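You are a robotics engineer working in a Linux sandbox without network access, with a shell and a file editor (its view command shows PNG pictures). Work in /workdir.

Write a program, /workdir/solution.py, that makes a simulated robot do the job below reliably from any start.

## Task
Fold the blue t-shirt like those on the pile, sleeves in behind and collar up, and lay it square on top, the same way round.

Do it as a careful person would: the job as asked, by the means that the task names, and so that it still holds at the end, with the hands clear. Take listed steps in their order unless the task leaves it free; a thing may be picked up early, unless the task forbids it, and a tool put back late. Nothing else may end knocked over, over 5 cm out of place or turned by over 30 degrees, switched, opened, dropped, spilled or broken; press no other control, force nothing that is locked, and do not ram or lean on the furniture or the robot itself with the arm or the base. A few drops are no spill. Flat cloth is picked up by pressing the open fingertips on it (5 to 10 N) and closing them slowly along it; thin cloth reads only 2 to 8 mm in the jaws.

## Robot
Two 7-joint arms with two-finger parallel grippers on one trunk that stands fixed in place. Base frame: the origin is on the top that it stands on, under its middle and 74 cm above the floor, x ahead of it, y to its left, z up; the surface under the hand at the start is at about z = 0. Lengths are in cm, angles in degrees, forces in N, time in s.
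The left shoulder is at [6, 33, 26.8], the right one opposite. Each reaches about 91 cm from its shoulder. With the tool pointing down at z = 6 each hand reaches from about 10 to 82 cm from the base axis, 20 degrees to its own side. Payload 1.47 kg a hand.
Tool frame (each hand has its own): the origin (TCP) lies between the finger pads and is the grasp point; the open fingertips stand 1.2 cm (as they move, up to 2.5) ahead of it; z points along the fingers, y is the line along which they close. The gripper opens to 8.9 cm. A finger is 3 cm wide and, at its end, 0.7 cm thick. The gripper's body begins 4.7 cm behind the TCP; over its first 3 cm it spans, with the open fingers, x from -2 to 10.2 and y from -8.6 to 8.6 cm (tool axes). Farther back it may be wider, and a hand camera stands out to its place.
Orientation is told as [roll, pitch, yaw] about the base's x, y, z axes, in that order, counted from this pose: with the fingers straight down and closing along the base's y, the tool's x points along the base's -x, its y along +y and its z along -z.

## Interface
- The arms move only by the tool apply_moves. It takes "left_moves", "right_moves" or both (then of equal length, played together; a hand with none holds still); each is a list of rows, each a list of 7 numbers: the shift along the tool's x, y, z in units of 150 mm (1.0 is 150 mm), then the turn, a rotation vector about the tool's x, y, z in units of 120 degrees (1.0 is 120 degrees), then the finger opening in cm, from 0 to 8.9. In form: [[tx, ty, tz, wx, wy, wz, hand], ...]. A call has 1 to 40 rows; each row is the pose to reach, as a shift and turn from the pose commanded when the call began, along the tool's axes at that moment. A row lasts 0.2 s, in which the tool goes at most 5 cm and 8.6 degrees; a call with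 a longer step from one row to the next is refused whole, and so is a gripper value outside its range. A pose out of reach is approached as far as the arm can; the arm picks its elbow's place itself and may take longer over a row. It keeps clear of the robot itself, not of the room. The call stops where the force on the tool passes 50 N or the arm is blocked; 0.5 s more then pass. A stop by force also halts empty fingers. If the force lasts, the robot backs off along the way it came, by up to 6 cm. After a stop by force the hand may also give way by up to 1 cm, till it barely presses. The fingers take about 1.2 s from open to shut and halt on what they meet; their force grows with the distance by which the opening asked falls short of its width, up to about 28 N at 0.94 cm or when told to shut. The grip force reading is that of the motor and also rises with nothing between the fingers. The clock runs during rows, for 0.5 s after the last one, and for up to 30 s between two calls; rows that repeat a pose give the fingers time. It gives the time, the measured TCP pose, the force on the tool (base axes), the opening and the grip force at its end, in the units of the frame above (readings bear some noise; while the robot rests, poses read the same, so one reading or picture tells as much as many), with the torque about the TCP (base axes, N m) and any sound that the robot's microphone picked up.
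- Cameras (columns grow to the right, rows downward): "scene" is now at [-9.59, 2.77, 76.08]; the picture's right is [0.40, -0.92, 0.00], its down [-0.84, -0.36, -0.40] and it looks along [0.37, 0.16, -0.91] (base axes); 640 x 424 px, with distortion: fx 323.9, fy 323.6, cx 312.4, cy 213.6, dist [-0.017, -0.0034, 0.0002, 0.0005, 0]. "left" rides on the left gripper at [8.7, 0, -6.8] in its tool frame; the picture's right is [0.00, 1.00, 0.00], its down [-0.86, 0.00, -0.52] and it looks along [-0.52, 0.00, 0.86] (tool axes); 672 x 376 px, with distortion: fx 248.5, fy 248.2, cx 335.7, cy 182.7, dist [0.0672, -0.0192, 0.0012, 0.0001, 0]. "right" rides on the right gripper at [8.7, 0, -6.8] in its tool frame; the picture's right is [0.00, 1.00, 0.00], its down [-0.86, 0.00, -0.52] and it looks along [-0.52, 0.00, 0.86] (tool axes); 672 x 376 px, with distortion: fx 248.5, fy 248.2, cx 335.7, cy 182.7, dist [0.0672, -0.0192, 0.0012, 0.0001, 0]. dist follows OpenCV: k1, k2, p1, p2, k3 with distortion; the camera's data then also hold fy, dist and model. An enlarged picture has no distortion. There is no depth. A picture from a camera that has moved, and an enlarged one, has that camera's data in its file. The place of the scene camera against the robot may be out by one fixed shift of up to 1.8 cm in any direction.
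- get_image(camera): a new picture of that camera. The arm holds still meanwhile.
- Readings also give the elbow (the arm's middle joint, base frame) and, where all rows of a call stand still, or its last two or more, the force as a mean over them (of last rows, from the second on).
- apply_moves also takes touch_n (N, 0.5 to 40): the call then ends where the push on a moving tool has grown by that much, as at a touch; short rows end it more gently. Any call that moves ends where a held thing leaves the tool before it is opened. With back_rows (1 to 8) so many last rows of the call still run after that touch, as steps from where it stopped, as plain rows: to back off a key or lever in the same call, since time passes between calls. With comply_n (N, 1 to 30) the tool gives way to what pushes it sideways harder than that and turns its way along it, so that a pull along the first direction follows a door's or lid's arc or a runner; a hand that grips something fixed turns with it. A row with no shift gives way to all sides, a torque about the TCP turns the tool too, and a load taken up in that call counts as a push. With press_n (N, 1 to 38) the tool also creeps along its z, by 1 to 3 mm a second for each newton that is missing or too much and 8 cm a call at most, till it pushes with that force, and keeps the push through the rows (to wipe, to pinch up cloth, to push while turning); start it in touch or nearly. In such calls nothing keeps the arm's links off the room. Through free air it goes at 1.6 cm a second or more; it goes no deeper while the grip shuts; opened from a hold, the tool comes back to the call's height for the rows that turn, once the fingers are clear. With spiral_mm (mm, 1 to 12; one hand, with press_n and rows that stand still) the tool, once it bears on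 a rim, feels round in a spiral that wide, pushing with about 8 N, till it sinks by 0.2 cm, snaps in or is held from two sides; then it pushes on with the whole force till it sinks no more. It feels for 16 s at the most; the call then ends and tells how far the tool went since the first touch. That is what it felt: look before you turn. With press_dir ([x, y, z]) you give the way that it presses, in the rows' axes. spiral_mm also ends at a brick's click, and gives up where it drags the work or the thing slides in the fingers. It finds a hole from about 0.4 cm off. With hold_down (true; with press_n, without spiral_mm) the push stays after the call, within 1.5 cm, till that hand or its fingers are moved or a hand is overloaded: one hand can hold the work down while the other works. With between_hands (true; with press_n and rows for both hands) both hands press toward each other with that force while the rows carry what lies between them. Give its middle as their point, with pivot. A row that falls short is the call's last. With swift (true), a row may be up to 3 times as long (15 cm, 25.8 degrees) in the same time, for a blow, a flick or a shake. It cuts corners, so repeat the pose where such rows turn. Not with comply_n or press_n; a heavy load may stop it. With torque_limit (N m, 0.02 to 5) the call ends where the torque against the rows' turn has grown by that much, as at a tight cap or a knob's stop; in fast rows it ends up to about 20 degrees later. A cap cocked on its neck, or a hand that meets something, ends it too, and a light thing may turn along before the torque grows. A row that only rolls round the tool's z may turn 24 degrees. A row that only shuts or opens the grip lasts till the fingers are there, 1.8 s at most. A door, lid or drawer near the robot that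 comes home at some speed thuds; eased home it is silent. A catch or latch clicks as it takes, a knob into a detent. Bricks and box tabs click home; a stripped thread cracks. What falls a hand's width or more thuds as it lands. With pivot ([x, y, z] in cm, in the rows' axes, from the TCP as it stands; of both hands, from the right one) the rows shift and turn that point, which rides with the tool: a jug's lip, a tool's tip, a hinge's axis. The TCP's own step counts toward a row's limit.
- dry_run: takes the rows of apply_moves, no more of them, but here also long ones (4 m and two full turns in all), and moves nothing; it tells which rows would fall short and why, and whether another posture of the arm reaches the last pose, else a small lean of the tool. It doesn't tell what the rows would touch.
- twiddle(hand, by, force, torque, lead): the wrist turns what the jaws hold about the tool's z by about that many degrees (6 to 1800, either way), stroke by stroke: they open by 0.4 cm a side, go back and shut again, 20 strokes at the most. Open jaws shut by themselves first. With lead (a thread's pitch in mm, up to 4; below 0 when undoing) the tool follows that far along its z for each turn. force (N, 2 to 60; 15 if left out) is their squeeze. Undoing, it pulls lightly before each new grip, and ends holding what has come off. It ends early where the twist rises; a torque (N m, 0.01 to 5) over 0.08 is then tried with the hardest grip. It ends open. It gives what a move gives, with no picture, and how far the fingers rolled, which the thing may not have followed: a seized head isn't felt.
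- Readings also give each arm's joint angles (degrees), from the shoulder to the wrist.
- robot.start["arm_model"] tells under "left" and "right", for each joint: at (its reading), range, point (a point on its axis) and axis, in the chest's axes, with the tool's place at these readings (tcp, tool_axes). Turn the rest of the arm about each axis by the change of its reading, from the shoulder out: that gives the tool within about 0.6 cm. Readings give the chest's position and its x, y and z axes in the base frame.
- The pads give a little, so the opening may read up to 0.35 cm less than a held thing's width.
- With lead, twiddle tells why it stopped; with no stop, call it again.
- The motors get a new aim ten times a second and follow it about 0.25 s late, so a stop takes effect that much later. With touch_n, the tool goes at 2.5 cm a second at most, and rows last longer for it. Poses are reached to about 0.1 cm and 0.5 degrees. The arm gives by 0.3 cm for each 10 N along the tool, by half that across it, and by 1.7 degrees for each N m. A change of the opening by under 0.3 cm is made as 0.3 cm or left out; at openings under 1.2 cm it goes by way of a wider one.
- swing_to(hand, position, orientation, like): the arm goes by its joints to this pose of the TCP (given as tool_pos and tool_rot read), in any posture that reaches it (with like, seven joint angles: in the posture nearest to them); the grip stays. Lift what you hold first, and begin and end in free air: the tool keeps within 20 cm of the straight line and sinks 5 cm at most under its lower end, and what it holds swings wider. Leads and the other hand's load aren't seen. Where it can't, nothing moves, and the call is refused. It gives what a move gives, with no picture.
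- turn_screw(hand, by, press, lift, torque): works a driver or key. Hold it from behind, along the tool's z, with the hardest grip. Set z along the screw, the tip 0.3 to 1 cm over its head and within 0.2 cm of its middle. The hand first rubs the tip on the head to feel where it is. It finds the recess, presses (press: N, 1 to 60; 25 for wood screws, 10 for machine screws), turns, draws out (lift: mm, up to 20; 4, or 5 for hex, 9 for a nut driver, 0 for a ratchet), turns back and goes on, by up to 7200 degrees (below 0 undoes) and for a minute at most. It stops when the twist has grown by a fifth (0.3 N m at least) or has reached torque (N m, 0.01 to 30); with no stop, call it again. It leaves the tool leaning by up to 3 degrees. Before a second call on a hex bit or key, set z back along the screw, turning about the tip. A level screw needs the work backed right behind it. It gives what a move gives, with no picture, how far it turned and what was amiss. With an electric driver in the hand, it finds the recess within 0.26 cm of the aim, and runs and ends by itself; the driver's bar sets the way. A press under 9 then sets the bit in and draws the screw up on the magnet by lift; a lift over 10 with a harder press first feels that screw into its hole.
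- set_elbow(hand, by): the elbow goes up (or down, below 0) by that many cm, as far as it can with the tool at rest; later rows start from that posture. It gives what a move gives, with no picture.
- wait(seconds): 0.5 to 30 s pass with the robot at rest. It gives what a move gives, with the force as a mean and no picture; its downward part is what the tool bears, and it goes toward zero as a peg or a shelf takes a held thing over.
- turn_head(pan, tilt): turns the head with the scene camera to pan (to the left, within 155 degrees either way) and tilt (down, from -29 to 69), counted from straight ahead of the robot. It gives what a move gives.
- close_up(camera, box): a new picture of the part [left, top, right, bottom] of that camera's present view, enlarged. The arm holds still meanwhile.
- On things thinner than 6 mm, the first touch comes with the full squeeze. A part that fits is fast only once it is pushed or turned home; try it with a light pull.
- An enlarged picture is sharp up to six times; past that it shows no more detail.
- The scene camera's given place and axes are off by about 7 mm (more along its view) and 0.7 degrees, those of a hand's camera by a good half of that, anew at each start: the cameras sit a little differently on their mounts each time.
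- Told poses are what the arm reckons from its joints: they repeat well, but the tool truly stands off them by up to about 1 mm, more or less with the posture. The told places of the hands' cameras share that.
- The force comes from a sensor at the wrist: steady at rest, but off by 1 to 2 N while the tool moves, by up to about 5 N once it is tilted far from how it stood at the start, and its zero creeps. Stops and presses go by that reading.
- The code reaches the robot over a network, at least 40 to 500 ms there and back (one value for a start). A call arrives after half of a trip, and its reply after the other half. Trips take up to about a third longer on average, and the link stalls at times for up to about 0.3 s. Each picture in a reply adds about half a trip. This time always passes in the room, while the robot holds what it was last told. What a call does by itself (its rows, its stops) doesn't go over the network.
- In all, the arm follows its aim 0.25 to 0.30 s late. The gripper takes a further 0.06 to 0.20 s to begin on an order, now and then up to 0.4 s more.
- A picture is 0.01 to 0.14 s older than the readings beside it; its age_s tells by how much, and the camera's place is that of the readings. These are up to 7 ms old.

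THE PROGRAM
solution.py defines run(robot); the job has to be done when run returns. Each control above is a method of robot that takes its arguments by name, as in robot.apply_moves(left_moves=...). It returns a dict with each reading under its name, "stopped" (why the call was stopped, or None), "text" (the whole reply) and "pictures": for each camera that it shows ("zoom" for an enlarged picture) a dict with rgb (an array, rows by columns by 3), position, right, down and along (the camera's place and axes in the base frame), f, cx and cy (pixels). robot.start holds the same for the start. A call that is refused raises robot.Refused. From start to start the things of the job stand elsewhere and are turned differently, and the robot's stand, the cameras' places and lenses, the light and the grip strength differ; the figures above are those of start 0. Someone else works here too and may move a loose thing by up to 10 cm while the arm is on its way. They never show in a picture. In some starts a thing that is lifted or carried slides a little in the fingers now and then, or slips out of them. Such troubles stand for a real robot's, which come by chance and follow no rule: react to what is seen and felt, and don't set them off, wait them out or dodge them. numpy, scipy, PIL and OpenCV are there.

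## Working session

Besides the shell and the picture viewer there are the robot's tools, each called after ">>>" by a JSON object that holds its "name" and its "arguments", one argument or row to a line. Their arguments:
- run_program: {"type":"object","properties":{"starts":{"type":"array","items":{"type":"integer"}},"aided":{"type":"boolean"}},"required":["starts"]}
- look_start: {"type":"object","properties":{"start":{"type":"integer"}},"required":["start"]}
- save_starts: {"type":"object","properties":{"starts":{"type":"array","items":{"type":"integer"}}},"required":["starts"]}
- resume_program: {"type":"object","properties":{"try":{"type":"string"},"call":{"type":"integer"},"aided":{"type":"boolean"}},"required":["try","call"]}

Start 0 reads:
time: 0.0
left_tool_pos: [37.74, 34.56, 29.68]
left_tool_rot: [0.0, -0.1, 0.0]
left_wrist_force: [0.0, 0.0, 0.0]
left_ft_torque: [0.0, 0.0, 0.0]
left_width: 8.87
left_grip_force: 0.1
left_joint angles: [-53.2, -42.2, 36.6, 133.4, 23.9, 83.2, 152.7]
left_elbow: [-1.41, 17.79, 51.31]
right_tool_pos: [46.27, -1.99, 29.56]
right_tool_rot: [0.0, 0.0, 0.0]
right_wrist_force: [0.0, 0.0, 0.0]
right_ft_torque: [0.0, 0.0, 0.0]
right_width: 8.87
right_grip_force: 0.1
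right_joint angles: [25.0, 5.8, 13.4, 99.1, -1.4, 75.3, -141.3]
right_elbow: [12.79, -28.5, 55.4]
chest position: [-0.01, 0.01, 26.8]
chest axes: [[1.0, 0.0, 0.0], [0.0, 1.0, 0.0], [0.0, 0.0, 1.0]]
head pan, tilt: [23.4, 66.2]
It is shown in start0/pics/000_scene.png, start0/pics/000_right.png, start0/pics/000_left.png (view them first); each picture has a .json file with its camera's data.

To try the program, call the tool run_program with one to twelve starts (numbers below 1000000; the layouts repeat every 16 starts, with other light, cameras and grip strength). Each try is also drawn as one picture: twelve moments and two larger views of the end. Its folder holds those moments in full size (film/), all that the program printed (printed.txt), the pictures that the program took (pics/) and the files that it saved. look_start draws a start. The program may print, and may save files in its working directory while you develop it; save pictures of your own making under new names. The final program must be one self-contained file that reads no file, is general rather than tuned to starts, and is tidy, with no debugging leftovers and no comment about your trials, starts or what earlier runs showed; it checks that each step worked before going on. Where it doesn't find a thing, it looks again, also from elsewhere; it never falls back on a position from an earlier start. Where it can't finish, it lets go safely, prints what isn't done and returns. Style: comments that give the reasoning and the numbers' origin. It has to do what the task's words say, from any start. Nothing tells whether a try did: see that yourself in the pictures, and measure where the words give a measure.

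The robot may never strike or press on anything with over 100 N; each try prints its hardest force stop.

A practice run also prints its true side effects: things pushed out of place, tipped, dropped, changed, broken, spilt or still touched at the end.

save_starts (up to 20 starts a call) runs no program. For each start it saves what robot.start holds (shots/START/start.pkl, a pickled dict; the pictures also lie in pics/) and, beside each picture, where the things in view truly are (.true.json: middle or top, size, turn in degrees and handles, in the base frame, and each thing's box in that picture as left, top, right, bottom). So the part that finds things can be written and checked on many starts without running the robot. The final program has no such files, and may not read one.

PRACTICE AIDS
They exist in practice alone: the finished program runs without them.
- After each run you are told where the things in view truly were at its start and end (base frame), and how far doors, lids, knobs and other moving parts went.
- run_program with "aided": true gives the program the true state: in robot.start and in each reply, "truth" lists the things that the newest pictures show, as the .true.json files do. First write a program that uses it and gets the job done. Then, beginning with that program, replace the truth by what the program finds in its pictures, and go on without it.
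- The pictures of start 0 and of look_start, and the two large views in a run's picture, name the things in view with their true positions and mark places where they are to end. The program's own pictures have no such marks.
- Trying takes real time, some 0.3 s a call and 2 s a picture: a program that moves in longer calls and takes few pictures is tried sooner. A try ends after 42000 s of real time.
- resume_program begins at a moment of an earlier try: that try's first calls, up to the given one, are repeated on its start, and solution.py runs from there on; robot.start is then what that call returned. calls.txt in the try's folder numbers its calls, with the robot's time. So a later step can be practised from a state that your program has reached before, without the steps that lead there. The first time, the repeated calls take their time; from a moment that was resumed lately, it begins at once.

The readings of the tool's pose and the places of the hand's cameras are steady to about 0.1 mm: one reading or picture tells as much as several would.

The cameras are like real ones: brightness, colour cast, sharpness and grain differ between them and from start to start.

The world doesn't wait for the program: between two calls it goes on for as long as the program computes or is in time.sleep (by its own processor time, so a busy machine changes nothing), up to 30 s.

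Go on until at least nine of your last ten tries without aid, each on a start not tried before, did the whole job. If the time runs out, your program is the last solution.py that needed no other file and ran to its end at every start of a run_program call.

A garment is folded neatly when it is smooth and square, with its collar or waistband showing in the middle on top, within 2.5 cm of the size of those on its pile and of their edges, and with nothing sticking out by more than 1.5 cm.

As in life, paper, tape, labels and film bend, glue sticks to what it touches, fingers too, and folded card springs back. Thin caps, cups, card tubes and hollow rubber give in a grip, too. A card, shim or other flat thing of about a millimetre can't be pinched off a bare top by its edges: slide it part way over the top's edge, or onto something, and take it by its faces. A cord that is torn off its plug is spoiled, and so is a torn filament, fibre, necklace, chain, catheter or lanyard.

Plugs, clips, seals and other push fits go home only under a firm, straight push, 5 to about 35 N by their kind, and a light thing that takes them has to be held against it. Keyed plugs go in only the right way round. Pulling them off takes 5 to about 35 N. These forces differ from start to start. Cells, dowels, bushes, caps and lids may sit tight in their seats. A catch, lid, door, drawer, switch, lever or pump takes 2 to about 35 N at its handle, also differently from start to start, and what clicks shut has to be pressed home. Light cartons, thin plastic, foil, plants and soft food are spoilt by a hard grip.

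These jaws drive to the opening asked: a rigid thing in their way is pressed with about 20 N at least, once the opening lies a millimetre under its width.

```bash
cd /workdir; ls -laR . | head -50; cat start0/pics/*.json; nproc; python3 -V
```

```text
.:
total 16
drwxr-xr-x  4 agent agent 4096 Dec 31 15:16 .
drwxr-xr-x 22 root  root  4096 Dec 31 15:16 ..
drwxr-xr-x  2 agent agent 4096 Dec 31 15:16 pics
drwxr-xr-x  3 agent agent 4096 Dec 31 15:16 start0

./pics:
total 8
drwxr-xr-x 2 agent agent 4096 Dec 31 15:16 .
drwxr-xr-x 4 agent agent 4096 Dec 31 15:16 ..

./start0:
total 12
drwxr-xr-x 3 agent agent 4096 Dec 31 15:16 .
drwxr-xr-x 4 agent agent 4096 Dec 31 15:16 ..
drwxr-xr-x 2 agent agent 4096 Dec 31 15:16 pics

./start0/pics:
total 1064
drwxr-xr-x 2 agent agent   4096 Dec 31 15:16 .
drwxr-xr-x 3 agent agent   4096 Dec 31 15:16 ..
-rw-r--r-- 1 agent agent    271 Jan  1  1970 000_left.json
-rw-r--r-- 1 agent agent 365673 Jan  1  1970 000_left.png
-rw-r--r-- 1 agent agent    269 Jan  1  1970 000_right.json
-rw-r--r-- 1 agent agent 283178 Jan  1  1970 000_right.png
-rw-r--r-- 1 agent agent    272 Jan  1  1970 000_scene.json
-rw-r--r-- 1 agent agent 409973 Jan  1  1970 000_scene.png
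{"position": [29.14, 34.54, 36.44], "right": [-0.001, 1.0, -0.0009], "down": [0.8556, 0.0013, 0.5177], "along": [0.5177, -0.0002, -0.8556], "f": 248.5, "cx": 335.7, "cy": 182.7, "fy": 248.2, "dist": [0.0672, -0.0192, 0.0012, 0.0001, 0], "model": "radial", "age_s": 0.043}{"position": [37.58, -2.03, 36.36], "right": [-0.0007, 1.0, -0.0007], "down": [0.856, 0.001, 0.5169], "along": [0.5169, -0.0003, -0.856], "f": 248.5, "cx": 335.7, "cy": 182.7, "fy": 248.2, "dist": [0.0672, -0.0192, 0.0012, 0.0001, 0], "model": "radial", "age_s": 0.028}{"position": [-9.59, 2.77, 76.08], "right": [0.3968, -0.9179, 0.0], "down": [-0.8395, -0.3629, -0.4043], "along": [0.3711, 0.1604, -0.9146], "f": 323.9, "cx": 312.4, "cy": 213.6, "fy": 323.6, "dist": [-0.017, -0.0034, 0.0002, 0.0005, 0], "model": "radial", "age_s": 0.028}2
Python 3.13.15
```

View /workdir/start0/pics/000_scene.png

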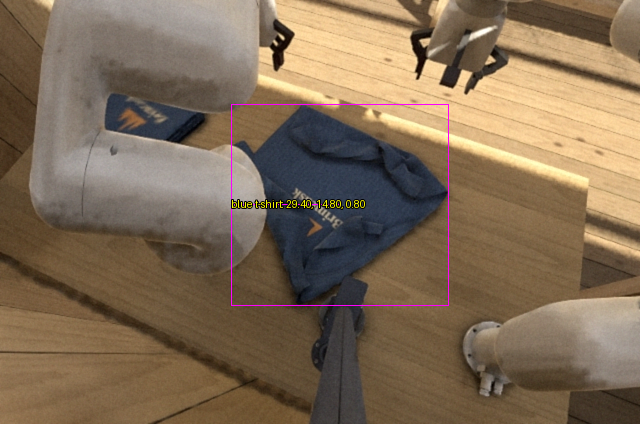

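View /workdir/start0/pics/000_left.png

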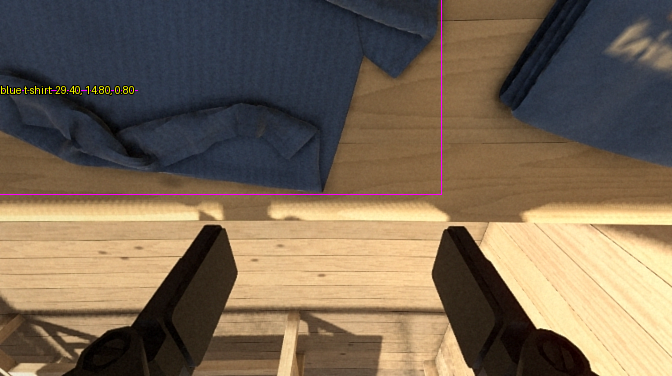

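View /workdir/start0/pics/000_right.png

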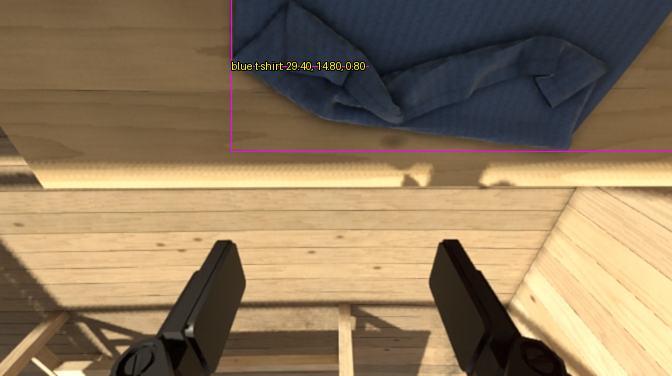

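>>> {"name": "save_starts", "arguments": {
  "starts": [0,1,2,3,4,5,6,7,8,9,10,11,12,13,14,15]
}}

```text
shots/0: start.pkl, pics/000_scene.true.json, pics/000_right.true.json, pics/000_left.true.json
shots/1: start.pkl, pics/000_scene.true.json, pics/000_right.true.json, pics/000_left.true.json
shots/2: start.pkl, pics/000_scene.true.json, pics/000_right.true.json, pics/000_left.true.json
shots/3: start.pkl, pics/000_scene.true.json, pics/000_right.true.json, pics/000_left.true.json
shots/4: start.pkl, pics/000_scene.true.json, pics/000_right.true.json, pics/000_left.true.json
shots/5: start.pkl, pics/000_scene.true.json, pics/000_right.true.json, pics/000_left.true.json
shots/6: start.pkl, pics/000_scene.true.json, pics/000_right.true.json, pics/000_left.true.json
shots/7: start.pkl, pics/000_scene.true.json, pics/000_right.true.json, pics/000_left.true.json
shots/8: start.pkl, pics/000_scene.true.json, pics/000_right.true.json, pics/000_left.true.json
shots/9: start.pkl, pics/000_scene.true.json, pics/000_right.true.json, pics/000_left.true.json
shots/10: start.pkl, pics/000_scene.true.json, pics/000_right.true.json, pics/000_left.true.json
shots/11: start.pkl, pics/000_scene.true.json, pics/000_right.true.json, pics/000_left.true.json
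shots/12: start.pkl, pics/000_scene.true.json, pics/000_right.true.json, pics/000_left.true.json
shots/13: start.pkl, pics/000_scene.true.json, pics/000_right.true.json, pics/000_left.true.json
shots/14: start.pkl, pics/000_scene.true.json, pics/000_right.true.json, pics/000_left.true.json
shots/15: start.pkl, pics/000_scene.true.json, pics/000_right.true.json, pics/000_left.true.json
```

>>> {"name": "look_start", "arguments": {
  "start": 1
}}

```text
time: 0.0
left_tool_pos: [37.31, 11.79, 33.81]
left_tool_rot: [-0.1, 0.0, 0.0]
left_wrist_force: [0.0, 0.0, 0.0]
left_ft_torque: [0.0, 0.0, 0.0]
left_width: 8.88
left_grip_force: 0.0
left_joint angles: [60.8, -21.3, -21.7, 118.4, -7.8, 81.6, -138.5]
left_elbow: [4.7, 39.31, 55.88]
right_tool_pos: [42.44, -18.4, 30.34]
right_tool_rot: [0.0, 0.0, 0.0]
right_wrist_force: [0.0, 0.0, 0.0]
right_ft_torque: [0.0, 0.0, 0.0]
right_width: 8.88
right_grip_force: 0.1
right_joint angles: [81.5, -27.7, -48.5, 120.8, -20.8, 79.1, -139.4]
right_elbow: [8.28, -44.01, 54.42]
chest position: [0.0, -0.01, 26.81]
chest axes: [[1.0, -0.0002, 0.0], [0.0002, 1.0, 0.0], [0.0, 0.0, 1.0]]
head pan, tilt: [-6.7, 66.1]
pictures: runs/002_start1/pics/000_scene.png, runs/002_start1/pics/000_right.png, runs/002_start1/pics/000_left.png
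```

```bash
cd /workdir; ls shots/0 shots/0/pics; for i in 0 1 2 3 4 5 6 7 8 9 10 11 12 13 14 15; do cat shots/$i/pics/000_scene.true.json; echo; done; python3 -c "
import pickle
d=pickle.load(open('shots/0/start.pkl','rb'))
for k,v in d.items():
    if k=='pictures':
        for c,p in v.items(): print(c,{a:(b if a!='rgb' else b.shape) for a,b in p.items()})
    else: print(k,v)
"
python3 -c "
from PIL import Image
for s in range(2):
    W=Image.new('RGB',(640*3,424*3))
    for i in range(8):
        W.paste(Image.open(f'shots/{s*8+i}/pics/000_scene.png'),((i%3)*640,(i//3)*424))
    W.save(f'/tmp/m{s}.png')
"; pip list 2>/dev/null
```

```text
shots/0:
pics
start.pkl

shots/0/pics:
000_left.json
000_left.png
000_left.true.json
000_right.json
000_right.png
000_right.true.json
000_scene.json
000_scene.png
000_scene.true.json
{"time_s": 0.0, "things": [{"name": "blue t-shirt", "centre": [29.4, 14.8, 0.8], "corners": [[52.7, 32.3, 1.4], [21.4, 46.2, 0.3], [-1.0, 9.8, 1.2], [40.3, -14.9, 1.0]], "top_z": 4.4, "own_corners": [[41.3, -8.5, 1.6], [46.5, 27.2, 1.6], [20.6, 43.6, 0.3], [17.8, 2.8, 0.9]], "lies_open": 0.55, "neck": [10.5, 13.8, 0.6], "box": [231, 104, 448, 305]}]}
{"time_s": 0.0, "things": [{"name": "blue t-shirt", "centre": [27.6, -5.7, 0.8], "corners": [[44.1, 18.3, 1.4], [10.0, 21.5, 0.3], [0.5, -20.2, 1.2], [47.5, -30.4, 1.0]], "top_z": 4.4, "own_corners": [[46.4, -23.9, 1.6], [39.9, 11.5, 1.6], [10.1, 18.8, 0.3], [20.5, -20.8, 0.9]], "lies_open": 0.55, "neck": [10.0, -12.7, 0.6], "box": [205, 128, 397, 296]}]}
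{"time_s": 0.0, "things": [{"name": "blue t-shirt", "centre": [31.8, 4.5, 0.8], "corners": [[49.7, 27.6, 1.4], [15.8, 32.7, 0.3], [3.8, -8.3, 1.2], [50.2, -21.3, 1.0]], "top_z": 4.4, "own_corners": [[49.5, -14.8, 1.6], [45.1, 21.0, 1.6], [15.7, 30.0, 0.3], [23.8, -10.1, 0.9]], "lies_open": 0.55, "neck": [13.8, -1.4, 0.6], "box": [198, 122, 436, 320]}, {"name": "folded blue t-shirt", "centre": [23.0, 59.2, 2.9], "size": [28.6, 37.2, 2.0], "yaw": 85.0, "tilt": 0, "foot_top_z": [2.0, 3.9], "box": [32, 118, 180, 225]}]}
{"time_s": 0.0, "things": [{"name": "blue t-shirt", "centre": [30.1, -3.5, 0.8], "corners": [[43.0, 22.7, 1.4], [8.7, 20.9, 0.3], [5.3, -21.7, 1.2], [53.4, -25.0, 1.0]], "top_z": 4.4, "own_corners": [[51.4, -18.8, 1.6], [39.8, 15.4, 1.6], [9.2, 18.2, 0.3], [25.3, -19.4, 0.9]], "lies_open": 0.55, "neck": [13.7, -13.0, 0.6], "box": [213, 138, 401, 298]}]}
{"time_s": 0.0, "things": [{"name": "blue t-shirt", "centre": [33.6, 11.5, 0.8], "corners": [[50.4, 35.4, 1.4], [16.3, 39.0, 0.3], [6.2, -2.6, 1.2], [53.2, -13.4, 1.0]], "top_z": 4.4, "own_corners": [[52.2, -6.9, 1.6], [46.1, 28.6, 1.6], [16.4, 36.3, 0.3], [26.3, -3.4, 0.9]], "lies_open": 0.55, "neck": [15.9, 4.8, 0.6], "box": [228, 133, 432, 306]}, {"name": "folded blue t-shirt", "centre": [31.3, 64.1, 2.9], "size": [28.6, 37.2, 2.0], "yaw": 95.0, "tilt": 0, "foot_top_z": [2.0, 3.9], "box": [128, 106, 217, 188]}, {"name": "folded blue t-shirt", "centre": [29.8, 63.0, 0.9], "size": [28.6, 37.2, 2.0], "yaw": 93.0, "tilt": 0, "foot_top_z": [-0.4, 2.2], "box": [193, 125, 222, 180]}]}
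{"time_s": 0.0, "things": [{"name": "blue t-shirt", "centre": [33.3, 12.5, 0.8], "corners": [[51.3, 35.4, 1.4], [17.4, 40.8, 0.3], [5.2, -0.2, 1.2], [51.6, -13.4, 1.0]], "top_z": 4.4, "own_corners": [[50.9, -6.9, 1.6], [46.6, 28.9, 1.6], [17.4, 38.1, 0.3], [25.2, -2.1, 0.9]], "lies_open": 0.55, "neck": [15.3, 6.6, 0.6], "box": [237, 138, 416, 283]}, {"name": "folded blue t-shirt", "centre": [31.6, 62.3, 2.9], "size": [28.6, 37.2, 2.0], "yaw": 85.0, "tilt": 0, "foot_top_z": [2.0, 3.9], "box": [187, 112, 244, 157]}, {"name": "folded blue t-shirt", "centre": [29.9, 62.6, 0.9], "size": [28.6, 37.2, 2.0], "yaw": 82.0, "tilt": 0, "foot_top_z": [-0.4, 2.2], "box": [233, 138, 247, 158]}]}
{"time_s": 0.0, "things": [{"name": "blue t-shirt", "centre": [35.1, 8.6, 0.8], "corners": [[51.8, 32.5, 1.4], [17.7, 35.9, 0.3], [7.8, -5.7, 1.2], [54.8, -16.3, 1.0]], "top_z": 4.4, "own_corners": [[53.8, -9.8, 1.6], [47.5, 25.7, 1.6], [17.8, 33.2, 0.3], [27.9, -6.5, 0.9]], "lies_open": 0.55, "neck": [17.5, 1.7, 0.6], "box": [200, 144, 389, 297]}]}
{"time_s": 0.0, "things": [{"name": "blue t-shirt", "centre": [32.0, 0.4, 0.8], "corners": [[49.6, 23.7, 1.4], [15.6, 28.3, 0.3], [4.3, -12.9, 1.2], [50.9, -25.1, 1.0]], "top_z": 4.4, "own_corners": [[50.0, -18.6, 1.6], [45.0, 17.1, 1.6], [15.6, 25.6, 0.3], [24.3, -14.4, 0.9]], "lies_open": 0.55, "neck": [14.2, -5.9, 0.6], "box": [219, 141, 405, 296]}, {"name": "folded blue t-shirt", "centre": [29.6, 58.9, 2.9], "size": [28.6, 37.2, 2.0], "yaw": 74.0, "tilt": 0, "foot_top_z": [2.0, 3.9], "box": [60, 138, 196, 232]}, {"name": "folded blue t-shirt", "centre": [28.1, 58.2, 0.9], "size": [28.6, 37.2, 2.0], "yaw": 72.0, "tilt": 0, "foot_top_z": [-0.4, 2.2], "box": [160, 164, 200, 226]}]}
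{"time_s": 0.0, "things": [{"name": "blue t-shirt", "centre": [31.7, -3.1, 0.8], "corners": [[52.8, 17.0, 1.4], [20.0, 27.1, 0.3], [2.1, -11.7, 1.2], [46.1, -31.4, 1.0]], "top_z": 4.4, "own_corners": [[46.4, -24.8, 1.6], [47.3, 11.2, 1.6], [19.6, 24.4, 0.3], [21.7, -16.4, 0.9]], "lies_open": 0.55, "neck": [13.1, -6.4, 0.6], "box": [183, 130, 401, 313]}, {"name": "folded blue t-shirt", "centre": [22.3, 58.4, 2.9], "size": [28.6, 37.2, 2.0], "yaw": 108.0, "tilt": 0, "foot_top_z": [2.0, 3.9], "box": [-17, 178, 106, 345]}]}
{"time_s": 0.0, "things": [{"name": "blue t-shirt", "centre": [28.1, -3.6, 0.8], "corners": [[44.4, 20.6, 1.4], [10.2, 23.4, 0.3], [1.1, -18.4, 1.2], [48.3, -28.0, 1.0]], "top_z": 4.4, "own_corners": [[47.2, -21.6, 1.6], [40.2, 13.8, 1.6], [10.4, 20.7, 0.3], [21.2, -18.7, 0.9]], "lies_open": 0.55, "neck": [10.6, -10.8, 0.6], "box": [235, 148, 405, 297]}]}
{"time_s": 0.0, "things": [{"name": "blue t-shirt", "centre": [27.5, -4.9, 0.8], "corners": [[41.9, 20.5, 1.4], [7.6, 20.7, 0.3], [1.7, -21.6, 1.2], [49.5, -27.7, 1.0]], "top_z": 4.4, "own_corners": [[47.8, -21.4, 1.6], [38.3, 13.4, 1.6], [7.9, 18.0, 0.3], [21.7, -20.5, 0.9]], "lies_open": 0.55, "neck": [10.6, -13.4, 0.6], "box": [239, 133, 448, 316]}]}
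{"time_s": 0.0, "things": [{"name": "blue t-shirt", "centre": [33.7, 19.1, 0.8], "corners": [[54.2, 39.9, 1.4], [21.1, 49.0, 0.3], [4.4, 9.7, 1.2], [48.9, -8.7, 1.0]], "top_z": 4.4, "own_corners": [[49.0, -2.1, 1.6], [48.8, 33.9, 1.6], [20.8, 46.3, 0.3], [24.1, 5.5, 0.9]], "lies_open": 0.55, "neck": [15.2, 15.3, 0.6], "box": [284, 103, 486, 290]}]}
{"time_s": 0.0, "things": [{"name": "blue t-shirt", "centre": [33.2, 7.9, 0.8], "corners": [[50.1, 31.7, 1.4], [16.0, 35.4, 0.3], [5.8, -6.1, 1.2], [52.7, -17.0, 1.0]], "top_z": 4.4, "own_corners": [[51.7, -10.5, 1.6], [45.7, 25.0, 1.6], [16.0, 32.7, 0.3], [25.9, -7.0, 0.9]], "lies_open": 0.55, "neck": [15.5, 1.2, 0.6], "box": [219, 137, 421, 303]}, {"name": "folded blue t-shirt", "centre": [32.7, 61.2, 2.9], "size": [28.6, 37.2, 2.0], "yaw": 100.0, "tilt": 0, "foot_top_z": [2.0, 3.9], "box": [104, 114, 212, 210]}, {"name": "folded blue t-shirt", "centre": [31.3, 59.7, 0.9], "size": [28.6, 37.2, 2.0], "yaw": 97.0, "tilt": 0, "foot_top_z": [-0.4, 2.2], "box": [141, 125, 217, 215]}]}
{"time_s": 0.0, "things": [{"name": "blue t-shirt", "centre": [29.2, -1.8, 0.8], "corners": [[48.2, 20.3, 1.4], [14.6, 27.2, 0.3], [0.6, -13.2, 1.2], [46.3, -28.5, 1.0]], "top_z": 4.4, "own_corners": [[45.9, -22.0, 1.6], [43.3, 14.0, 1.6], [14.4, 24.5, 0.3], [20.5, -16.0, 0.9]], "lies_open": 0.55, "neck": [10.9, -6.9, 0.6], "box": [241, 133, 444, 308]}]}
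{"time_s": 0.0, "things": [{"name": "blue t-shirt", "centre": [31.8, 17.0, 0.8], "corners": [[51.4, 38.7, 1.4], [17.9, 46.3, 0.3], [3.0, 6.3, 1.2], [48.3, -10.1, 1.0]], "top_z": 4.4, "own_corners": [[48.0, -3.5, 1.6], [46.3, 32.5, 1.6], [17.7, 43.7, 0.3], [22.8, 3.0, 0.9]], "lies_open": 0.55, "neck": [13.4, 12.4, 0.6], "box": [261, 119, 440, 310]}]}
{"time_s": 0.0, "things": [{"name": "blue t-shirt", "centre": [35.0, 10.7, 0.8], "corners": [[54.5, 32.4, 1.4], [21.0, 40.0, 0.3], [6.2, -0.1, 1.2], [51.6, -16.3, 1.0]], "top_z": 4.4, "own_corners": [[51.3, -9.7, 1.6], [49.4, 26.2, 1.6], [20.8, 37.3, 0.3], [26.0, -3.3, 0.9]], "lies_open": 0.55, "neck": [16.7, 6.1, 0.6], "box": [205, 138, 385, 272]}, {"name": "folded blue t-shirt", "centre": [36.6, 67.6, 2.9], "size": [28.6, 37.2, 2.0], "yaw": 80.0, "tilt": 0, "foot_top_z": [2.0, 3.9], "box": [82, 127, 199, 200]}, {"name": "folded blue t-shirt", "centre": [35.1, 67.5, 0.9], "size": [28.6, 37.2, 2.0], "yaw": 78.0, "tilt": 0, "foot_top_z": [-0.4, 2.2], "box": [96, 139, 203, 203]}]}
stopped None
text time: 0.0
left_tool_pos: [37.74, 34.56, 29.68]
left_tool_rot: [0.0, -0.1, 0.0]
left_wrist_force: [0.0, 0.0, 0.0]
left_ft_torque: [0.0, 0.0, 0.0]
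left_width: 8.87
left_grip_force: 0.1
left_joint angles: [-53.2, -42.2, 36.6, 133.4, 23.9, 83.2, 152.7]
left_elbow: [-1.41, 17.79, 51.31]
right_tool_pos: [46.27, -1.99, 29.56]
right_tool_rot: [0.0, 0.0, 0.0]
right_wrist_force: [0.0, 0.0, 0.0]
right_ft_torque: [0.0, 0.0, 0.0]
right_width: 8.87
right_grip_force: 0.1
right_joint angles: [25.0, 5.8, 13.4, 99.1, -1.4, 75.3, -141.3]
right_elbow: [12.79, -28.5, 55.4]
chest position: [-0.01, 0.01, 26.8]
chest axes: [[1.0, 0.0, 0.0], [0.0, 1.0, 0.0], [0.0, 0.0, 1.0]]
head pan, tilt: [23.4, 66.2]
time 0.0
left_tool_pos [37.74, 34.56, 29.68]
left_tool_rot [0.0, -0.1, 0.0]
left_wrist_force [0.0, 0.0, 0.0]
left_ft_torque [0.0, 0.0, 0.0]
left_width 8.87
left_grip_force 0.1
left_joint angles [-53.2, -42.2, 36.6, 133.4, 23.9, 83.2, 152.7]
left_elbow [-1.41, 17.79, 51.31]
right_tool_pos [46.27, -1.99, 29.56]
right_tool_rot [0.0, 0.0, 0.0]
right_wrist_force [0.0, 0.0, 0.0]
right_ft_torque [0.0, 0.0, 0.0]
right_width 8.87
right_grip_force 0.1
right_joint angles [25.0, 5.8, 13.4, 99.1, -1.4, 75.3, -141.3]
right_elbow [12.79, -28.5, 55.4]
chest position [-0.01, 0.01, 26.8]
chest axes [[1.0, 0.0, 0.0], [0.0, 1.0, 0.0], [0.0, 0.0, 1.0]]
head pan, tilt [23.4, 66.2]
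scene {'position': array([-9.59,  2.77, 76.08]), 'right': array([ 0.3968, -0.9179,  0.    ]), 'down': array([-0.8395, -0.3629, -0.4043]), 'along': array([ 0.3711,  0.1604, -0.9146]), 'f': 323.9, 'cx': 312.4, 'cy': 213.6, 'fy': 323.6, 'dist': array([-0.017 , -0.0034,  0.0002,  0.0005,  0.    ]), 'model': 'radial', 'age_s': 0.028, 'rgb': (424, 640, 3)}
right {'position': array([37.58, -2.03, 36.36]), 'right': array([-7.e-04,  1.e+00, -7.e-04]), 'down': array([0.856 , 0.001 , 0.5169]), 'along': array([ 5.169e-01, -3.000e-04, -8.560e-01]), 'f': 248.5, 'cx': 335.7, 'cy': 182.7, 'fy': 248.2, 'dist': array([ 0.0672, -0.0192,  0.0012,  0.0001,  0.    ]), 'model': 'radial', 'age_s': 0.028, 'rgb': (376, 672, 3)}
left {'position': array([29.14, 34.54, 36.44]), 'right': array([-1.e-03,  1.e+00, -9.e-04]), 'down': array([0.8556, 0.0013, 0.5177]), 'along': array([ 5.177e-01, -2.000e-04, -8.556e-01]), 'f': 248.5, 'cx': 335.7, 'cy': 182.7, 'fy': 248.2, 'dist': array([ 0.0672, -0.0192,  0.0012,  0.0001,  0.    ]), 'model': 'radial', 'age_s': 0.043, 'rgb': (376, 672, 3)}
arm_model {'left': {'at': [-53.21, -42.25, 36.63, 133.43, 23.88, 83.23, 152.67], 'range': [[-175.0, 175.0], [-116.0, 118.0], [-175.0, 175.0], [-3.0, 181.0], [-175.0, 175.0], [-95.0, 178.0], [-175.0, 175.0]], 'point': [[6.0, 33.0, 0.0], [6.0, 33.0, 0.0], [-5.8, 17.22, 21.69], [-1.42, 17.84, 24.52], [30.97, 31.07, 27.55], [30.97, 31.07, 27.55], [37.73, 34.55, 17.86]], 'axis': [[0.0, 0.0, -1.0], [-0.8008, 0.5989, 0.0], [0.4027, 0.5384, -0.7402], [-0.3781, 0.8343, 0.4012], [-0.8822, -0.4561, 0.1171], [-0.4594, 0.8883, -0.001], [-0.0012, 0.0005, 1.0]], 'slides': [False, False, False, False, False, False, False], 'tcp': [37.75, 34.55, 2.88], 'tool_axes': [[-1.0, -0.0003, -0.0012], [-0.0003, 1.0, -0.0005], [0.0012, -0.0005, -1.0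]]}, 'right': {'at': [24.97, 5.8, 13.38, 99.06, -1.4, 75.29, -141.35], 'range': [[-175.0, 175.0], [-116.0, 118.0], [-175.0, 175.0], [-3.0, 181.0], [-175.0, 175.0], [-95.0, 178.0], [-175.0, 175.0]], 'point': [[6.0, -33.0, 0.0], [6.0, -33.0, 0.0], [8.68, -31.75, 29.15], [12.78, -28.5, 28.64], [40.31, -6.74, 27.44], [40.31, -6.74, 27.44], [46.25, -1.99, 17.74]], 'axis': [[0.0, 0.0, 1.0], [-0.4222, 0.9065, 0.0], [0.0916, 0.0426, 0.9949], [-0.6194, 0.7847, 0.0234], [0.7555, 0.604, -0.2538], [-0.6245, 0.7811, -0.0003], [0.0004, -0.0001, -1.0]], 'slides': [False, False, False, False, False, False, False], 'tcp': [46.25, -1.99, 2.76], 'tool_axes': [[-1.0, 0.0001, -0.0004], [0.0001, 1.0, -0.0001], [0.0004, -0.0001, -1.0]]}}
```

View /tmp/m0.png

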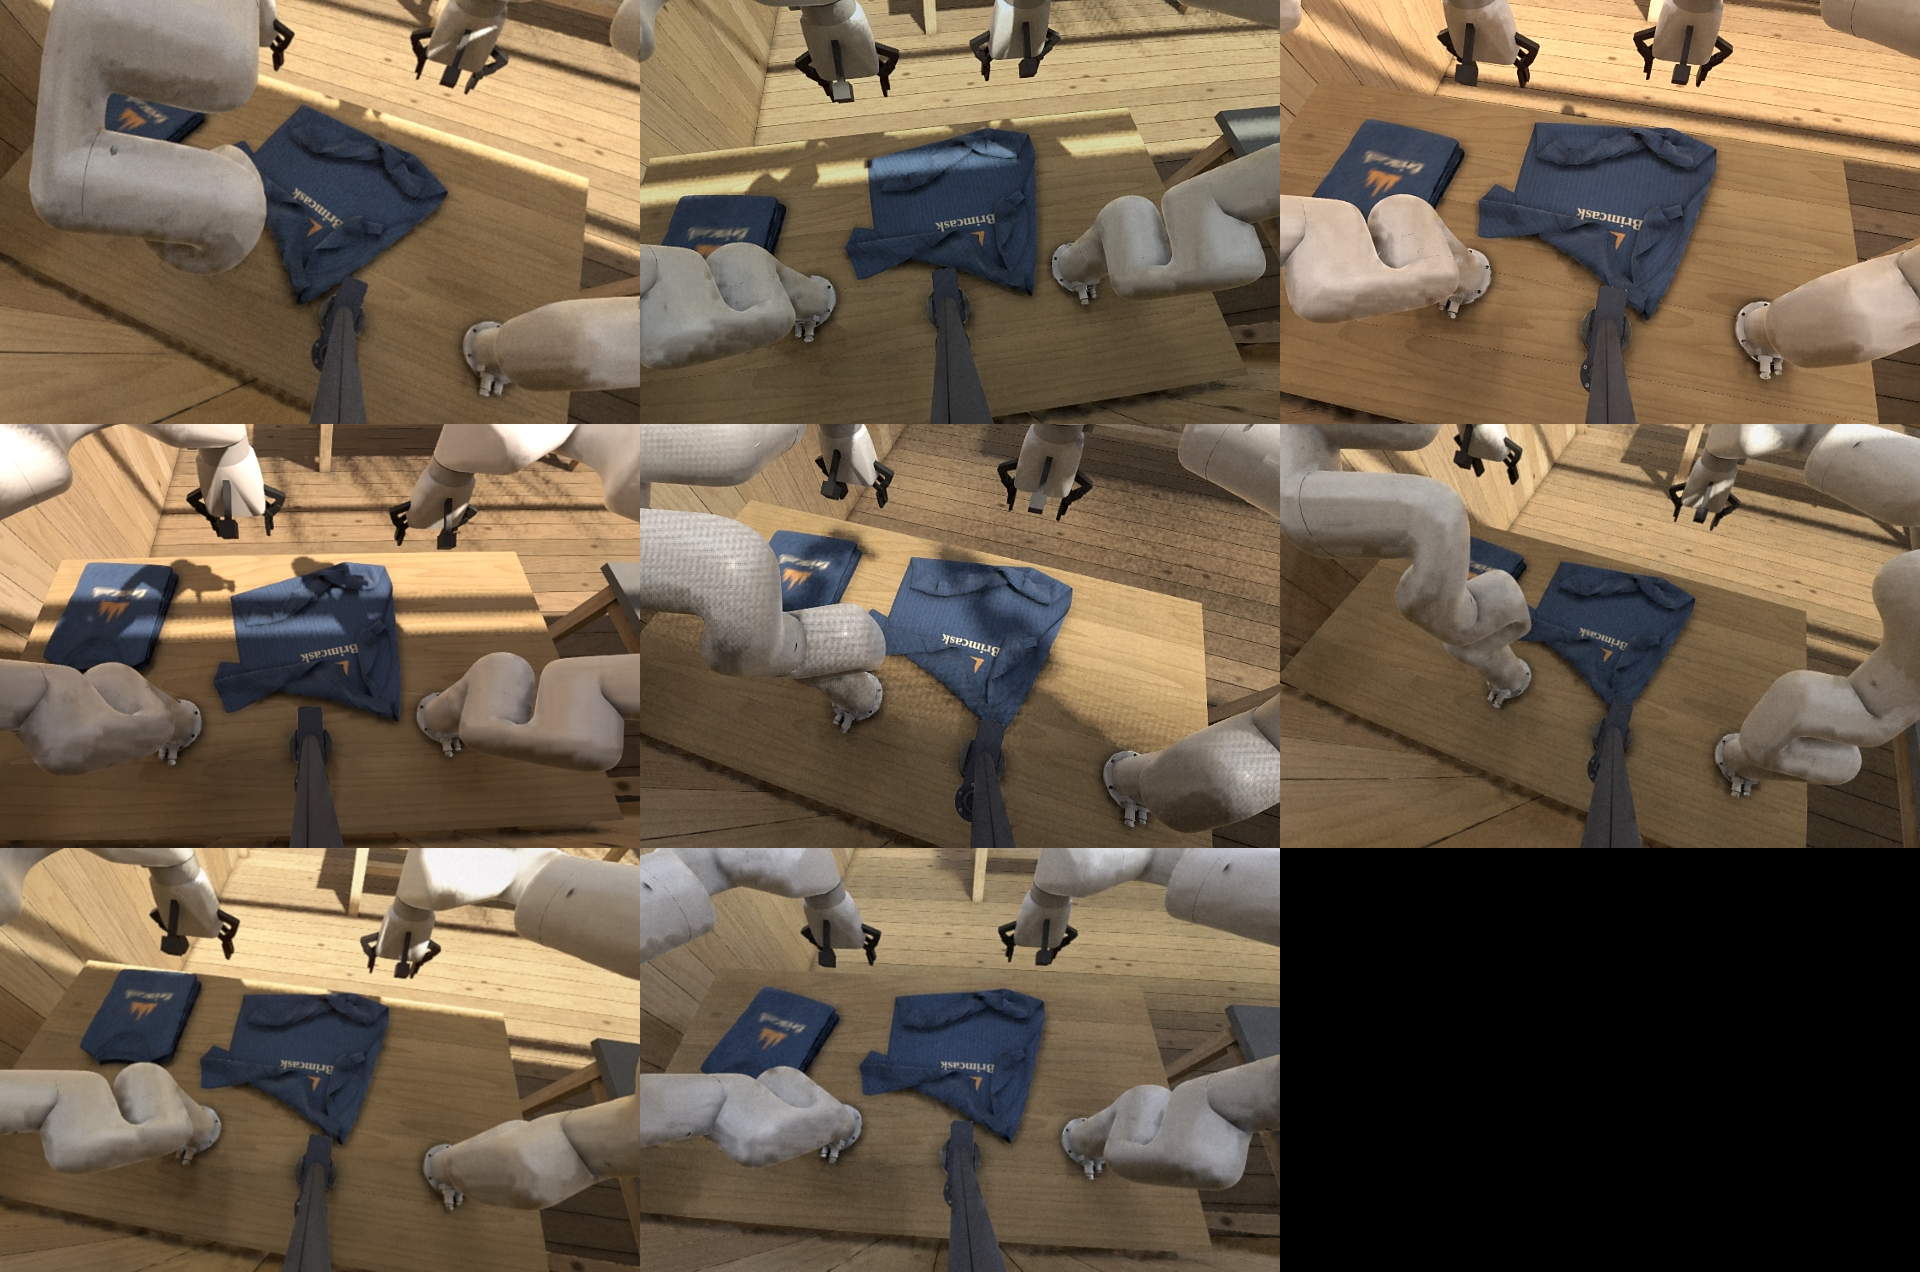

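View /tmp/m1.png

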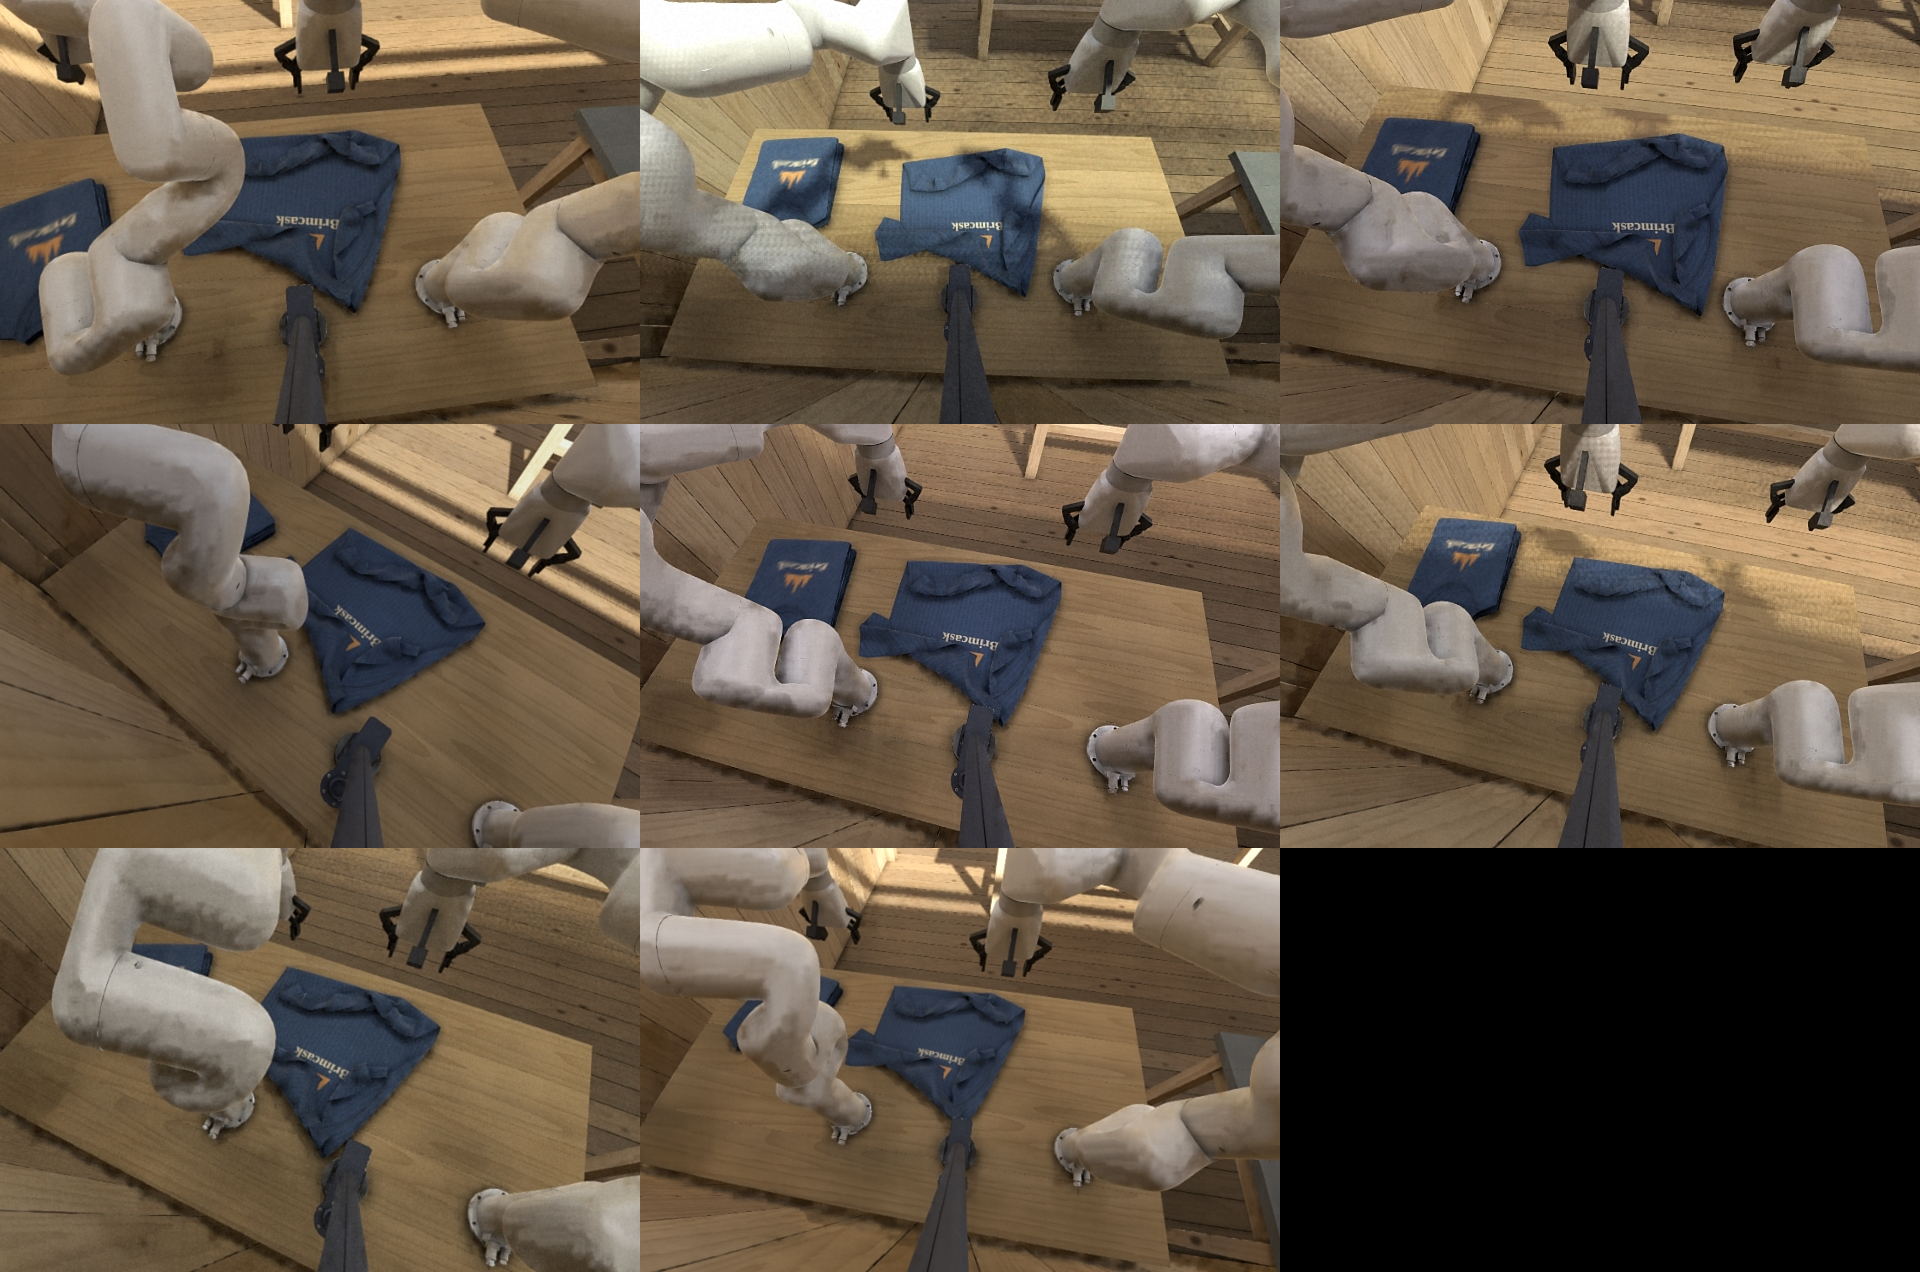

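```bash
mkdir -p /workdir/dev; cd /workdir; cat > dev/vis.py <<'E'
import numpy as np, cv2, json, pickle
from PIL import Image
def project(p,P):
    d=np.asarray(P,float)-np.asarray(p['position'])
    z=d@np.asarray(p['along']); zz=np.maximum(z,1e-3)
    x=d@np.asarray(p['right'])/zz; y=d@np.asarray(p['down'])/zz
    k=p.get('dist')
    ok=z>1
    if k is not None:
        r2=x*x+y*y; ok=ok&(r2<3.0)
        g=1+k[0]*r2+k[1]*r2**2+k[4]*r2**3
        x,y=x*g+2*k[2]*x*y+k[3]*(r2+2*x*x), y*g+k[2]*(r2+2*y*y)+2*k[3]*x*y
    u=p['f']*x+p['cx']; v=p.get('fy',p['f'])*y+p['cy']
    return np.where(ok,u,-1e4),np.where(ok,v,-1e4)
def ortho(p,z=0.5,x0=-25,x1=75,y0=-65,y1=100,s=6):
    xs=x1-(np.arange(int((x1-x0)*s))+.5)/s; ys=y1-(np.arange(int((y1-y0)*s))+.5)/s
    X,Y=np.meshgrid(xs,ys,indexing='ij')
    u,v=project(p,np.stack([X,Y,np.full_like(X,z)],-1))
    return cv2.remap(p['rgb'],u.astype('f4'),v.astype('f4'),cv2.INTER_LINEAR)
def grid(im,x0=-25,x1=75,y0=-65,y1=100,s=6,step=10):
    im=np.ascontiguousarray(im); ov=im.copy()
    for x in range(int(np.ceil(x0/step))*step,int(x1)+1,step):
        r=int((x1-x)*s); cv2.line(ov,(0,r),(im.shape[1],r),(255,255,255),1); cv2.putText(im,str(x),(2,r-2),0,.4,(255,255,0),1);cv2.putText(ov,str(x),(2,r-2),0,.4,(255,255,0),1)
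    for y in range(int(np.ceil(y0/step))*step,int(y1)+1,step):
        c=int((y1-y)*s); cv2.line(ov,(c,0),(c,im.shape[0]),(255,255,255),1); cv2.putText(im,str(y),(c+2,12),0,.4,(255,255,0),1);cv2.putText(ov,str(y),(c+2,12),0,.4,(255,255,0),1)
    return cv2.addWeighted(im,.75,ov,.25,0)
def load(path):
    p=json.load(open(path[:-4]+'.json')); p['rgb']=np.array(Image.open(path).convert('RGB')); return p
E
python3 -c "
import sys; sys.path.insert(0,'dev')
from vis import *
ims=[]
for i in (3,6,9,2):
    d=pickle.load(open(f'shots/{i}/start.pkl','rb'))
    ims.append(grid(ortho(d['pictures']['scene'],0,x0=-35,y0=-75,s=5),x0=-35,y0=-75,s=5))
Image.fromarray(np.vstack([np.hstack(ims[:2]),np.hstack(ims[2:])])).save('/tmp/o.png')
for i in range(16):
    d=pickle.load(open(f'shots/{i}/start.pkl','rb'))
    print(i,d['pictures']['scene']['position'],d['left_tool_pos'],d['right_tool_pos'],d['left_joint angles'],d['right_joint angles'],d['arm_model']['left']['point'][0], d['chest position'])
"; python3 -c "import scipy, cv2, numpy; print(scipy.__version__, cv2.__version__, numpy.__version__)"; python3 -c "import mujoco" ; python3 -c "import matplotlib"; which gcc g++ cc; free -g
```

```text
0 [-9.59  2.77 76.08] [37.74, 34.56, 29.68] [46.27, -1.99, 29.56] [-53.2, -42.2, 36.6, 133.4, 23.9, 83.2, 152.7] [25.0, 5.8, 13.4, 99.1, -1.4, 75.3, -141.3] [6.0, 33.0, 0.0] [-0.01, 0.01, 26.8]
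1 [-9.06 -0.82 76.08] [37.31, 11.79, 33.81] [42.44, -18.4, 30.34] [60.8, -21.3, -21.7, 118.4, -7.8, 81.6, -138.5] [81.5, -27.7, -48.5, 120.8, -20.8, 79.1, -139.4] [6.0, 33.0, 0.0] [0.0, -0.01, 26.81]
2 [-8.95  1.29 76.23] [37.43, 27.23, 29.75] [46.08, -4.6, 27.44] [49.0, -37.2, -29.1, 133.7, -17.3, 80.1, -152.0] [26.9, 2.6, 8.6, 106.2, -0.4, 71.1, -144.3] [6.0, 33.0, 0.0] [0.01, 0.02, 26.8]
3 [-8.64 -0.24 76.37] [37.26, 12.09, 33.64] [38.98, -24.93, 28.4] [43.5, -20.2, -8.0, 119.1, -2.8, 80.9, -143.6] [62.7, -36.3, -38.1, 132.4, -21.9, 78.6, -145.0] [6.0, 33.0, 0.0] [-0.0, 0.01, 26.81]
4 [-8.81  2.1  76.47] [43.13, 40.65, 28.34] [46.17, 3.07, 31.93] [-28.1, -19.9, 14.2, 127.1, 5.0, 72.2, 163.7] [36.4, 12.3, 6.5, 86.8, -1.5, 80.9, -137.0] [6.0, 33.0, 0.0] [-0.01, -0.01, 26.82]
5 [-9.05  2.44 76.37] [45.5, 46.74, 34.89] [56.4, -3.72, 26.5] [-54.0, -13.8, 30.3, 109.4, 6.9, 82.6, 154.7] [5.7, 24.2, 31.6, 82.7, -12.7, 76.7, -142.1] [6.0, 33.0, 0.0] [0.01, -0.01, 26.8]
6 [-8.59  1.26 76.49] [36.01, 29.07, 34.86] [44.94, -10.92, 27.05] [46.8, -39.5, -26.2, 127.0, -16.4, 89.5, -154.0] [30.1, -5.5, -0.4, 116.0, -0.3, 69.6, -150.3] [6.0, 33.0, 0.0] [-0.0, 0.0, 26.81]
7 [-8.69  0.44 76.34] [40.2, 28.21, 27.71] [44.12, -13.98, 26.78] [31.4, -27.7, -19.5, 133.5, -9.3, 73.0, -163.2] [61.9, -11.6, -32.7, 120.7, -6.7, 69.2, -147.9] [6.0, 33.0, 0.0] [0.0, 0.0, 26.79]
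8 [-8.85 -0.66 76.22] [51.26, 36.31, 27.89] [38.26, -8.38, 33.15] [70.6, 62.3, -112.8, 108.6, 55.8, 100.0, 133.0] [45.9, -14.3, -7.4, 114.7, -1.9, 79.5, -140.9] [6.0, 33.0, 0.0] [0.01, -0.01, 26.81]
9 [-8.98  0.28 76.12] [43.89, 14.59, 24.19] [39.06, -24.83, 33.8] [37.1, -9.8, -10.6, 125.0, -2.0, 64.7, -152.5] [63.6, -35.5, -35.8, 123.5, -19.9, 86.8, -145.6] [6.0, 33.0, 0.0] [0.01, -0.01, 26.8]
10 [-9.14  0.97 76.05] [38.45, 7.46, 31.57] [44.16, -24.2, 30.85] [43.4, -13.1, -4.6, 116.2, -1.1, 76.6, -140.8] [88.3, -38.7, -56.2, 119.0, -31.3, 85.8, -138.6] [6.0, 33.0, 0.0] [0.01, -0.01, 26.8]
11 [-10.31   4.45  76.27] [41.45, 46.02, 34.63] [46.21, -1.81, 26.58] [-32.1, -19.8, 9.7, 117.1, 3.4, 82.4, 156.6] [25.4, 6.4, 13.1, 103.2, -1.5, 70.6, -141.2] [6.0, 33.0, 0.0] [0.0, 0.01, 26.78]
12 [-8.78  1.76 76.43] [46.26, 31.39, 25.04] [43.51, -15.82, 27.94] [74.3, -32.3, -60.7, 126.0, -29.1, 73.4, -153.1] [83.1, -21.4, -50.8, 121.2, -17.1, 73.3, -140.7] [6.0, 33.0, 0.0] [-0.01, -0.01, 26.8]
13 [-9.47  1.52 75.89] [37.26, 12.04, 34.15] [51.09, -32.51, 27.36] [58.1, -21.2, -19.7, 118.1, -7.1, 82.1, -139.4] [92.1, -35.6, -73.9, 112.9, -34.5, 80.4, -151.8] [6.0, 33.0, 0.0] [0.03, -0.01, 26.8]
14 [-9.31  2.92 76.33] [41.03, 34.14, 26.32] [38.99, 2.78, 31.72] [-57.5, -37.0, 44.7, 133.5, 25.9, 76.1, 154.1] [35.6, 1.6, 12.0, 100.5, -0.4, 78.2, -132.4] [6.0, 33.0, 0.0] [0.0, 0.0, 26.8]
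15 [-8.71  1.17 76.39] [49.52, 42.06, 25.75] [38.95, -4.46, 32.01] [-85.2, -16.8, 67.0, 118.0, 16.5, 69.5, 154.9] [36.3, -8.5, 4.2, 111.0, 0.6, 77.5, -139.6] [6.0, 33.0, 0.0] [-0.0, 0.01, 26.78]
1.16.1 4.12.0 2.3.5
               total        used        free      shared  buff/cache   available
Mem:               3           0           3           0           0           3
Swap:              0           0           0Traceback (most recent call last):
  File "<string>", line 1, in <module>
    import matplotlib
ModuleNotFoundError: No module named 'matplotlib'
which: no gcc in (/usr/local/sbin:/usr/local/bin:/usr/sbin:/usr/bin:/sbin:/bin)
which: no g++ in (/usr/local/sbin:/usr/local/bin:/usr/sbin:/usr/bin:/sbin:/bin)
which: no cc in (/usr/local/sbin:/usr/local/bin:/usr/sbin:/usr/bin:/sbin:/bin)
```

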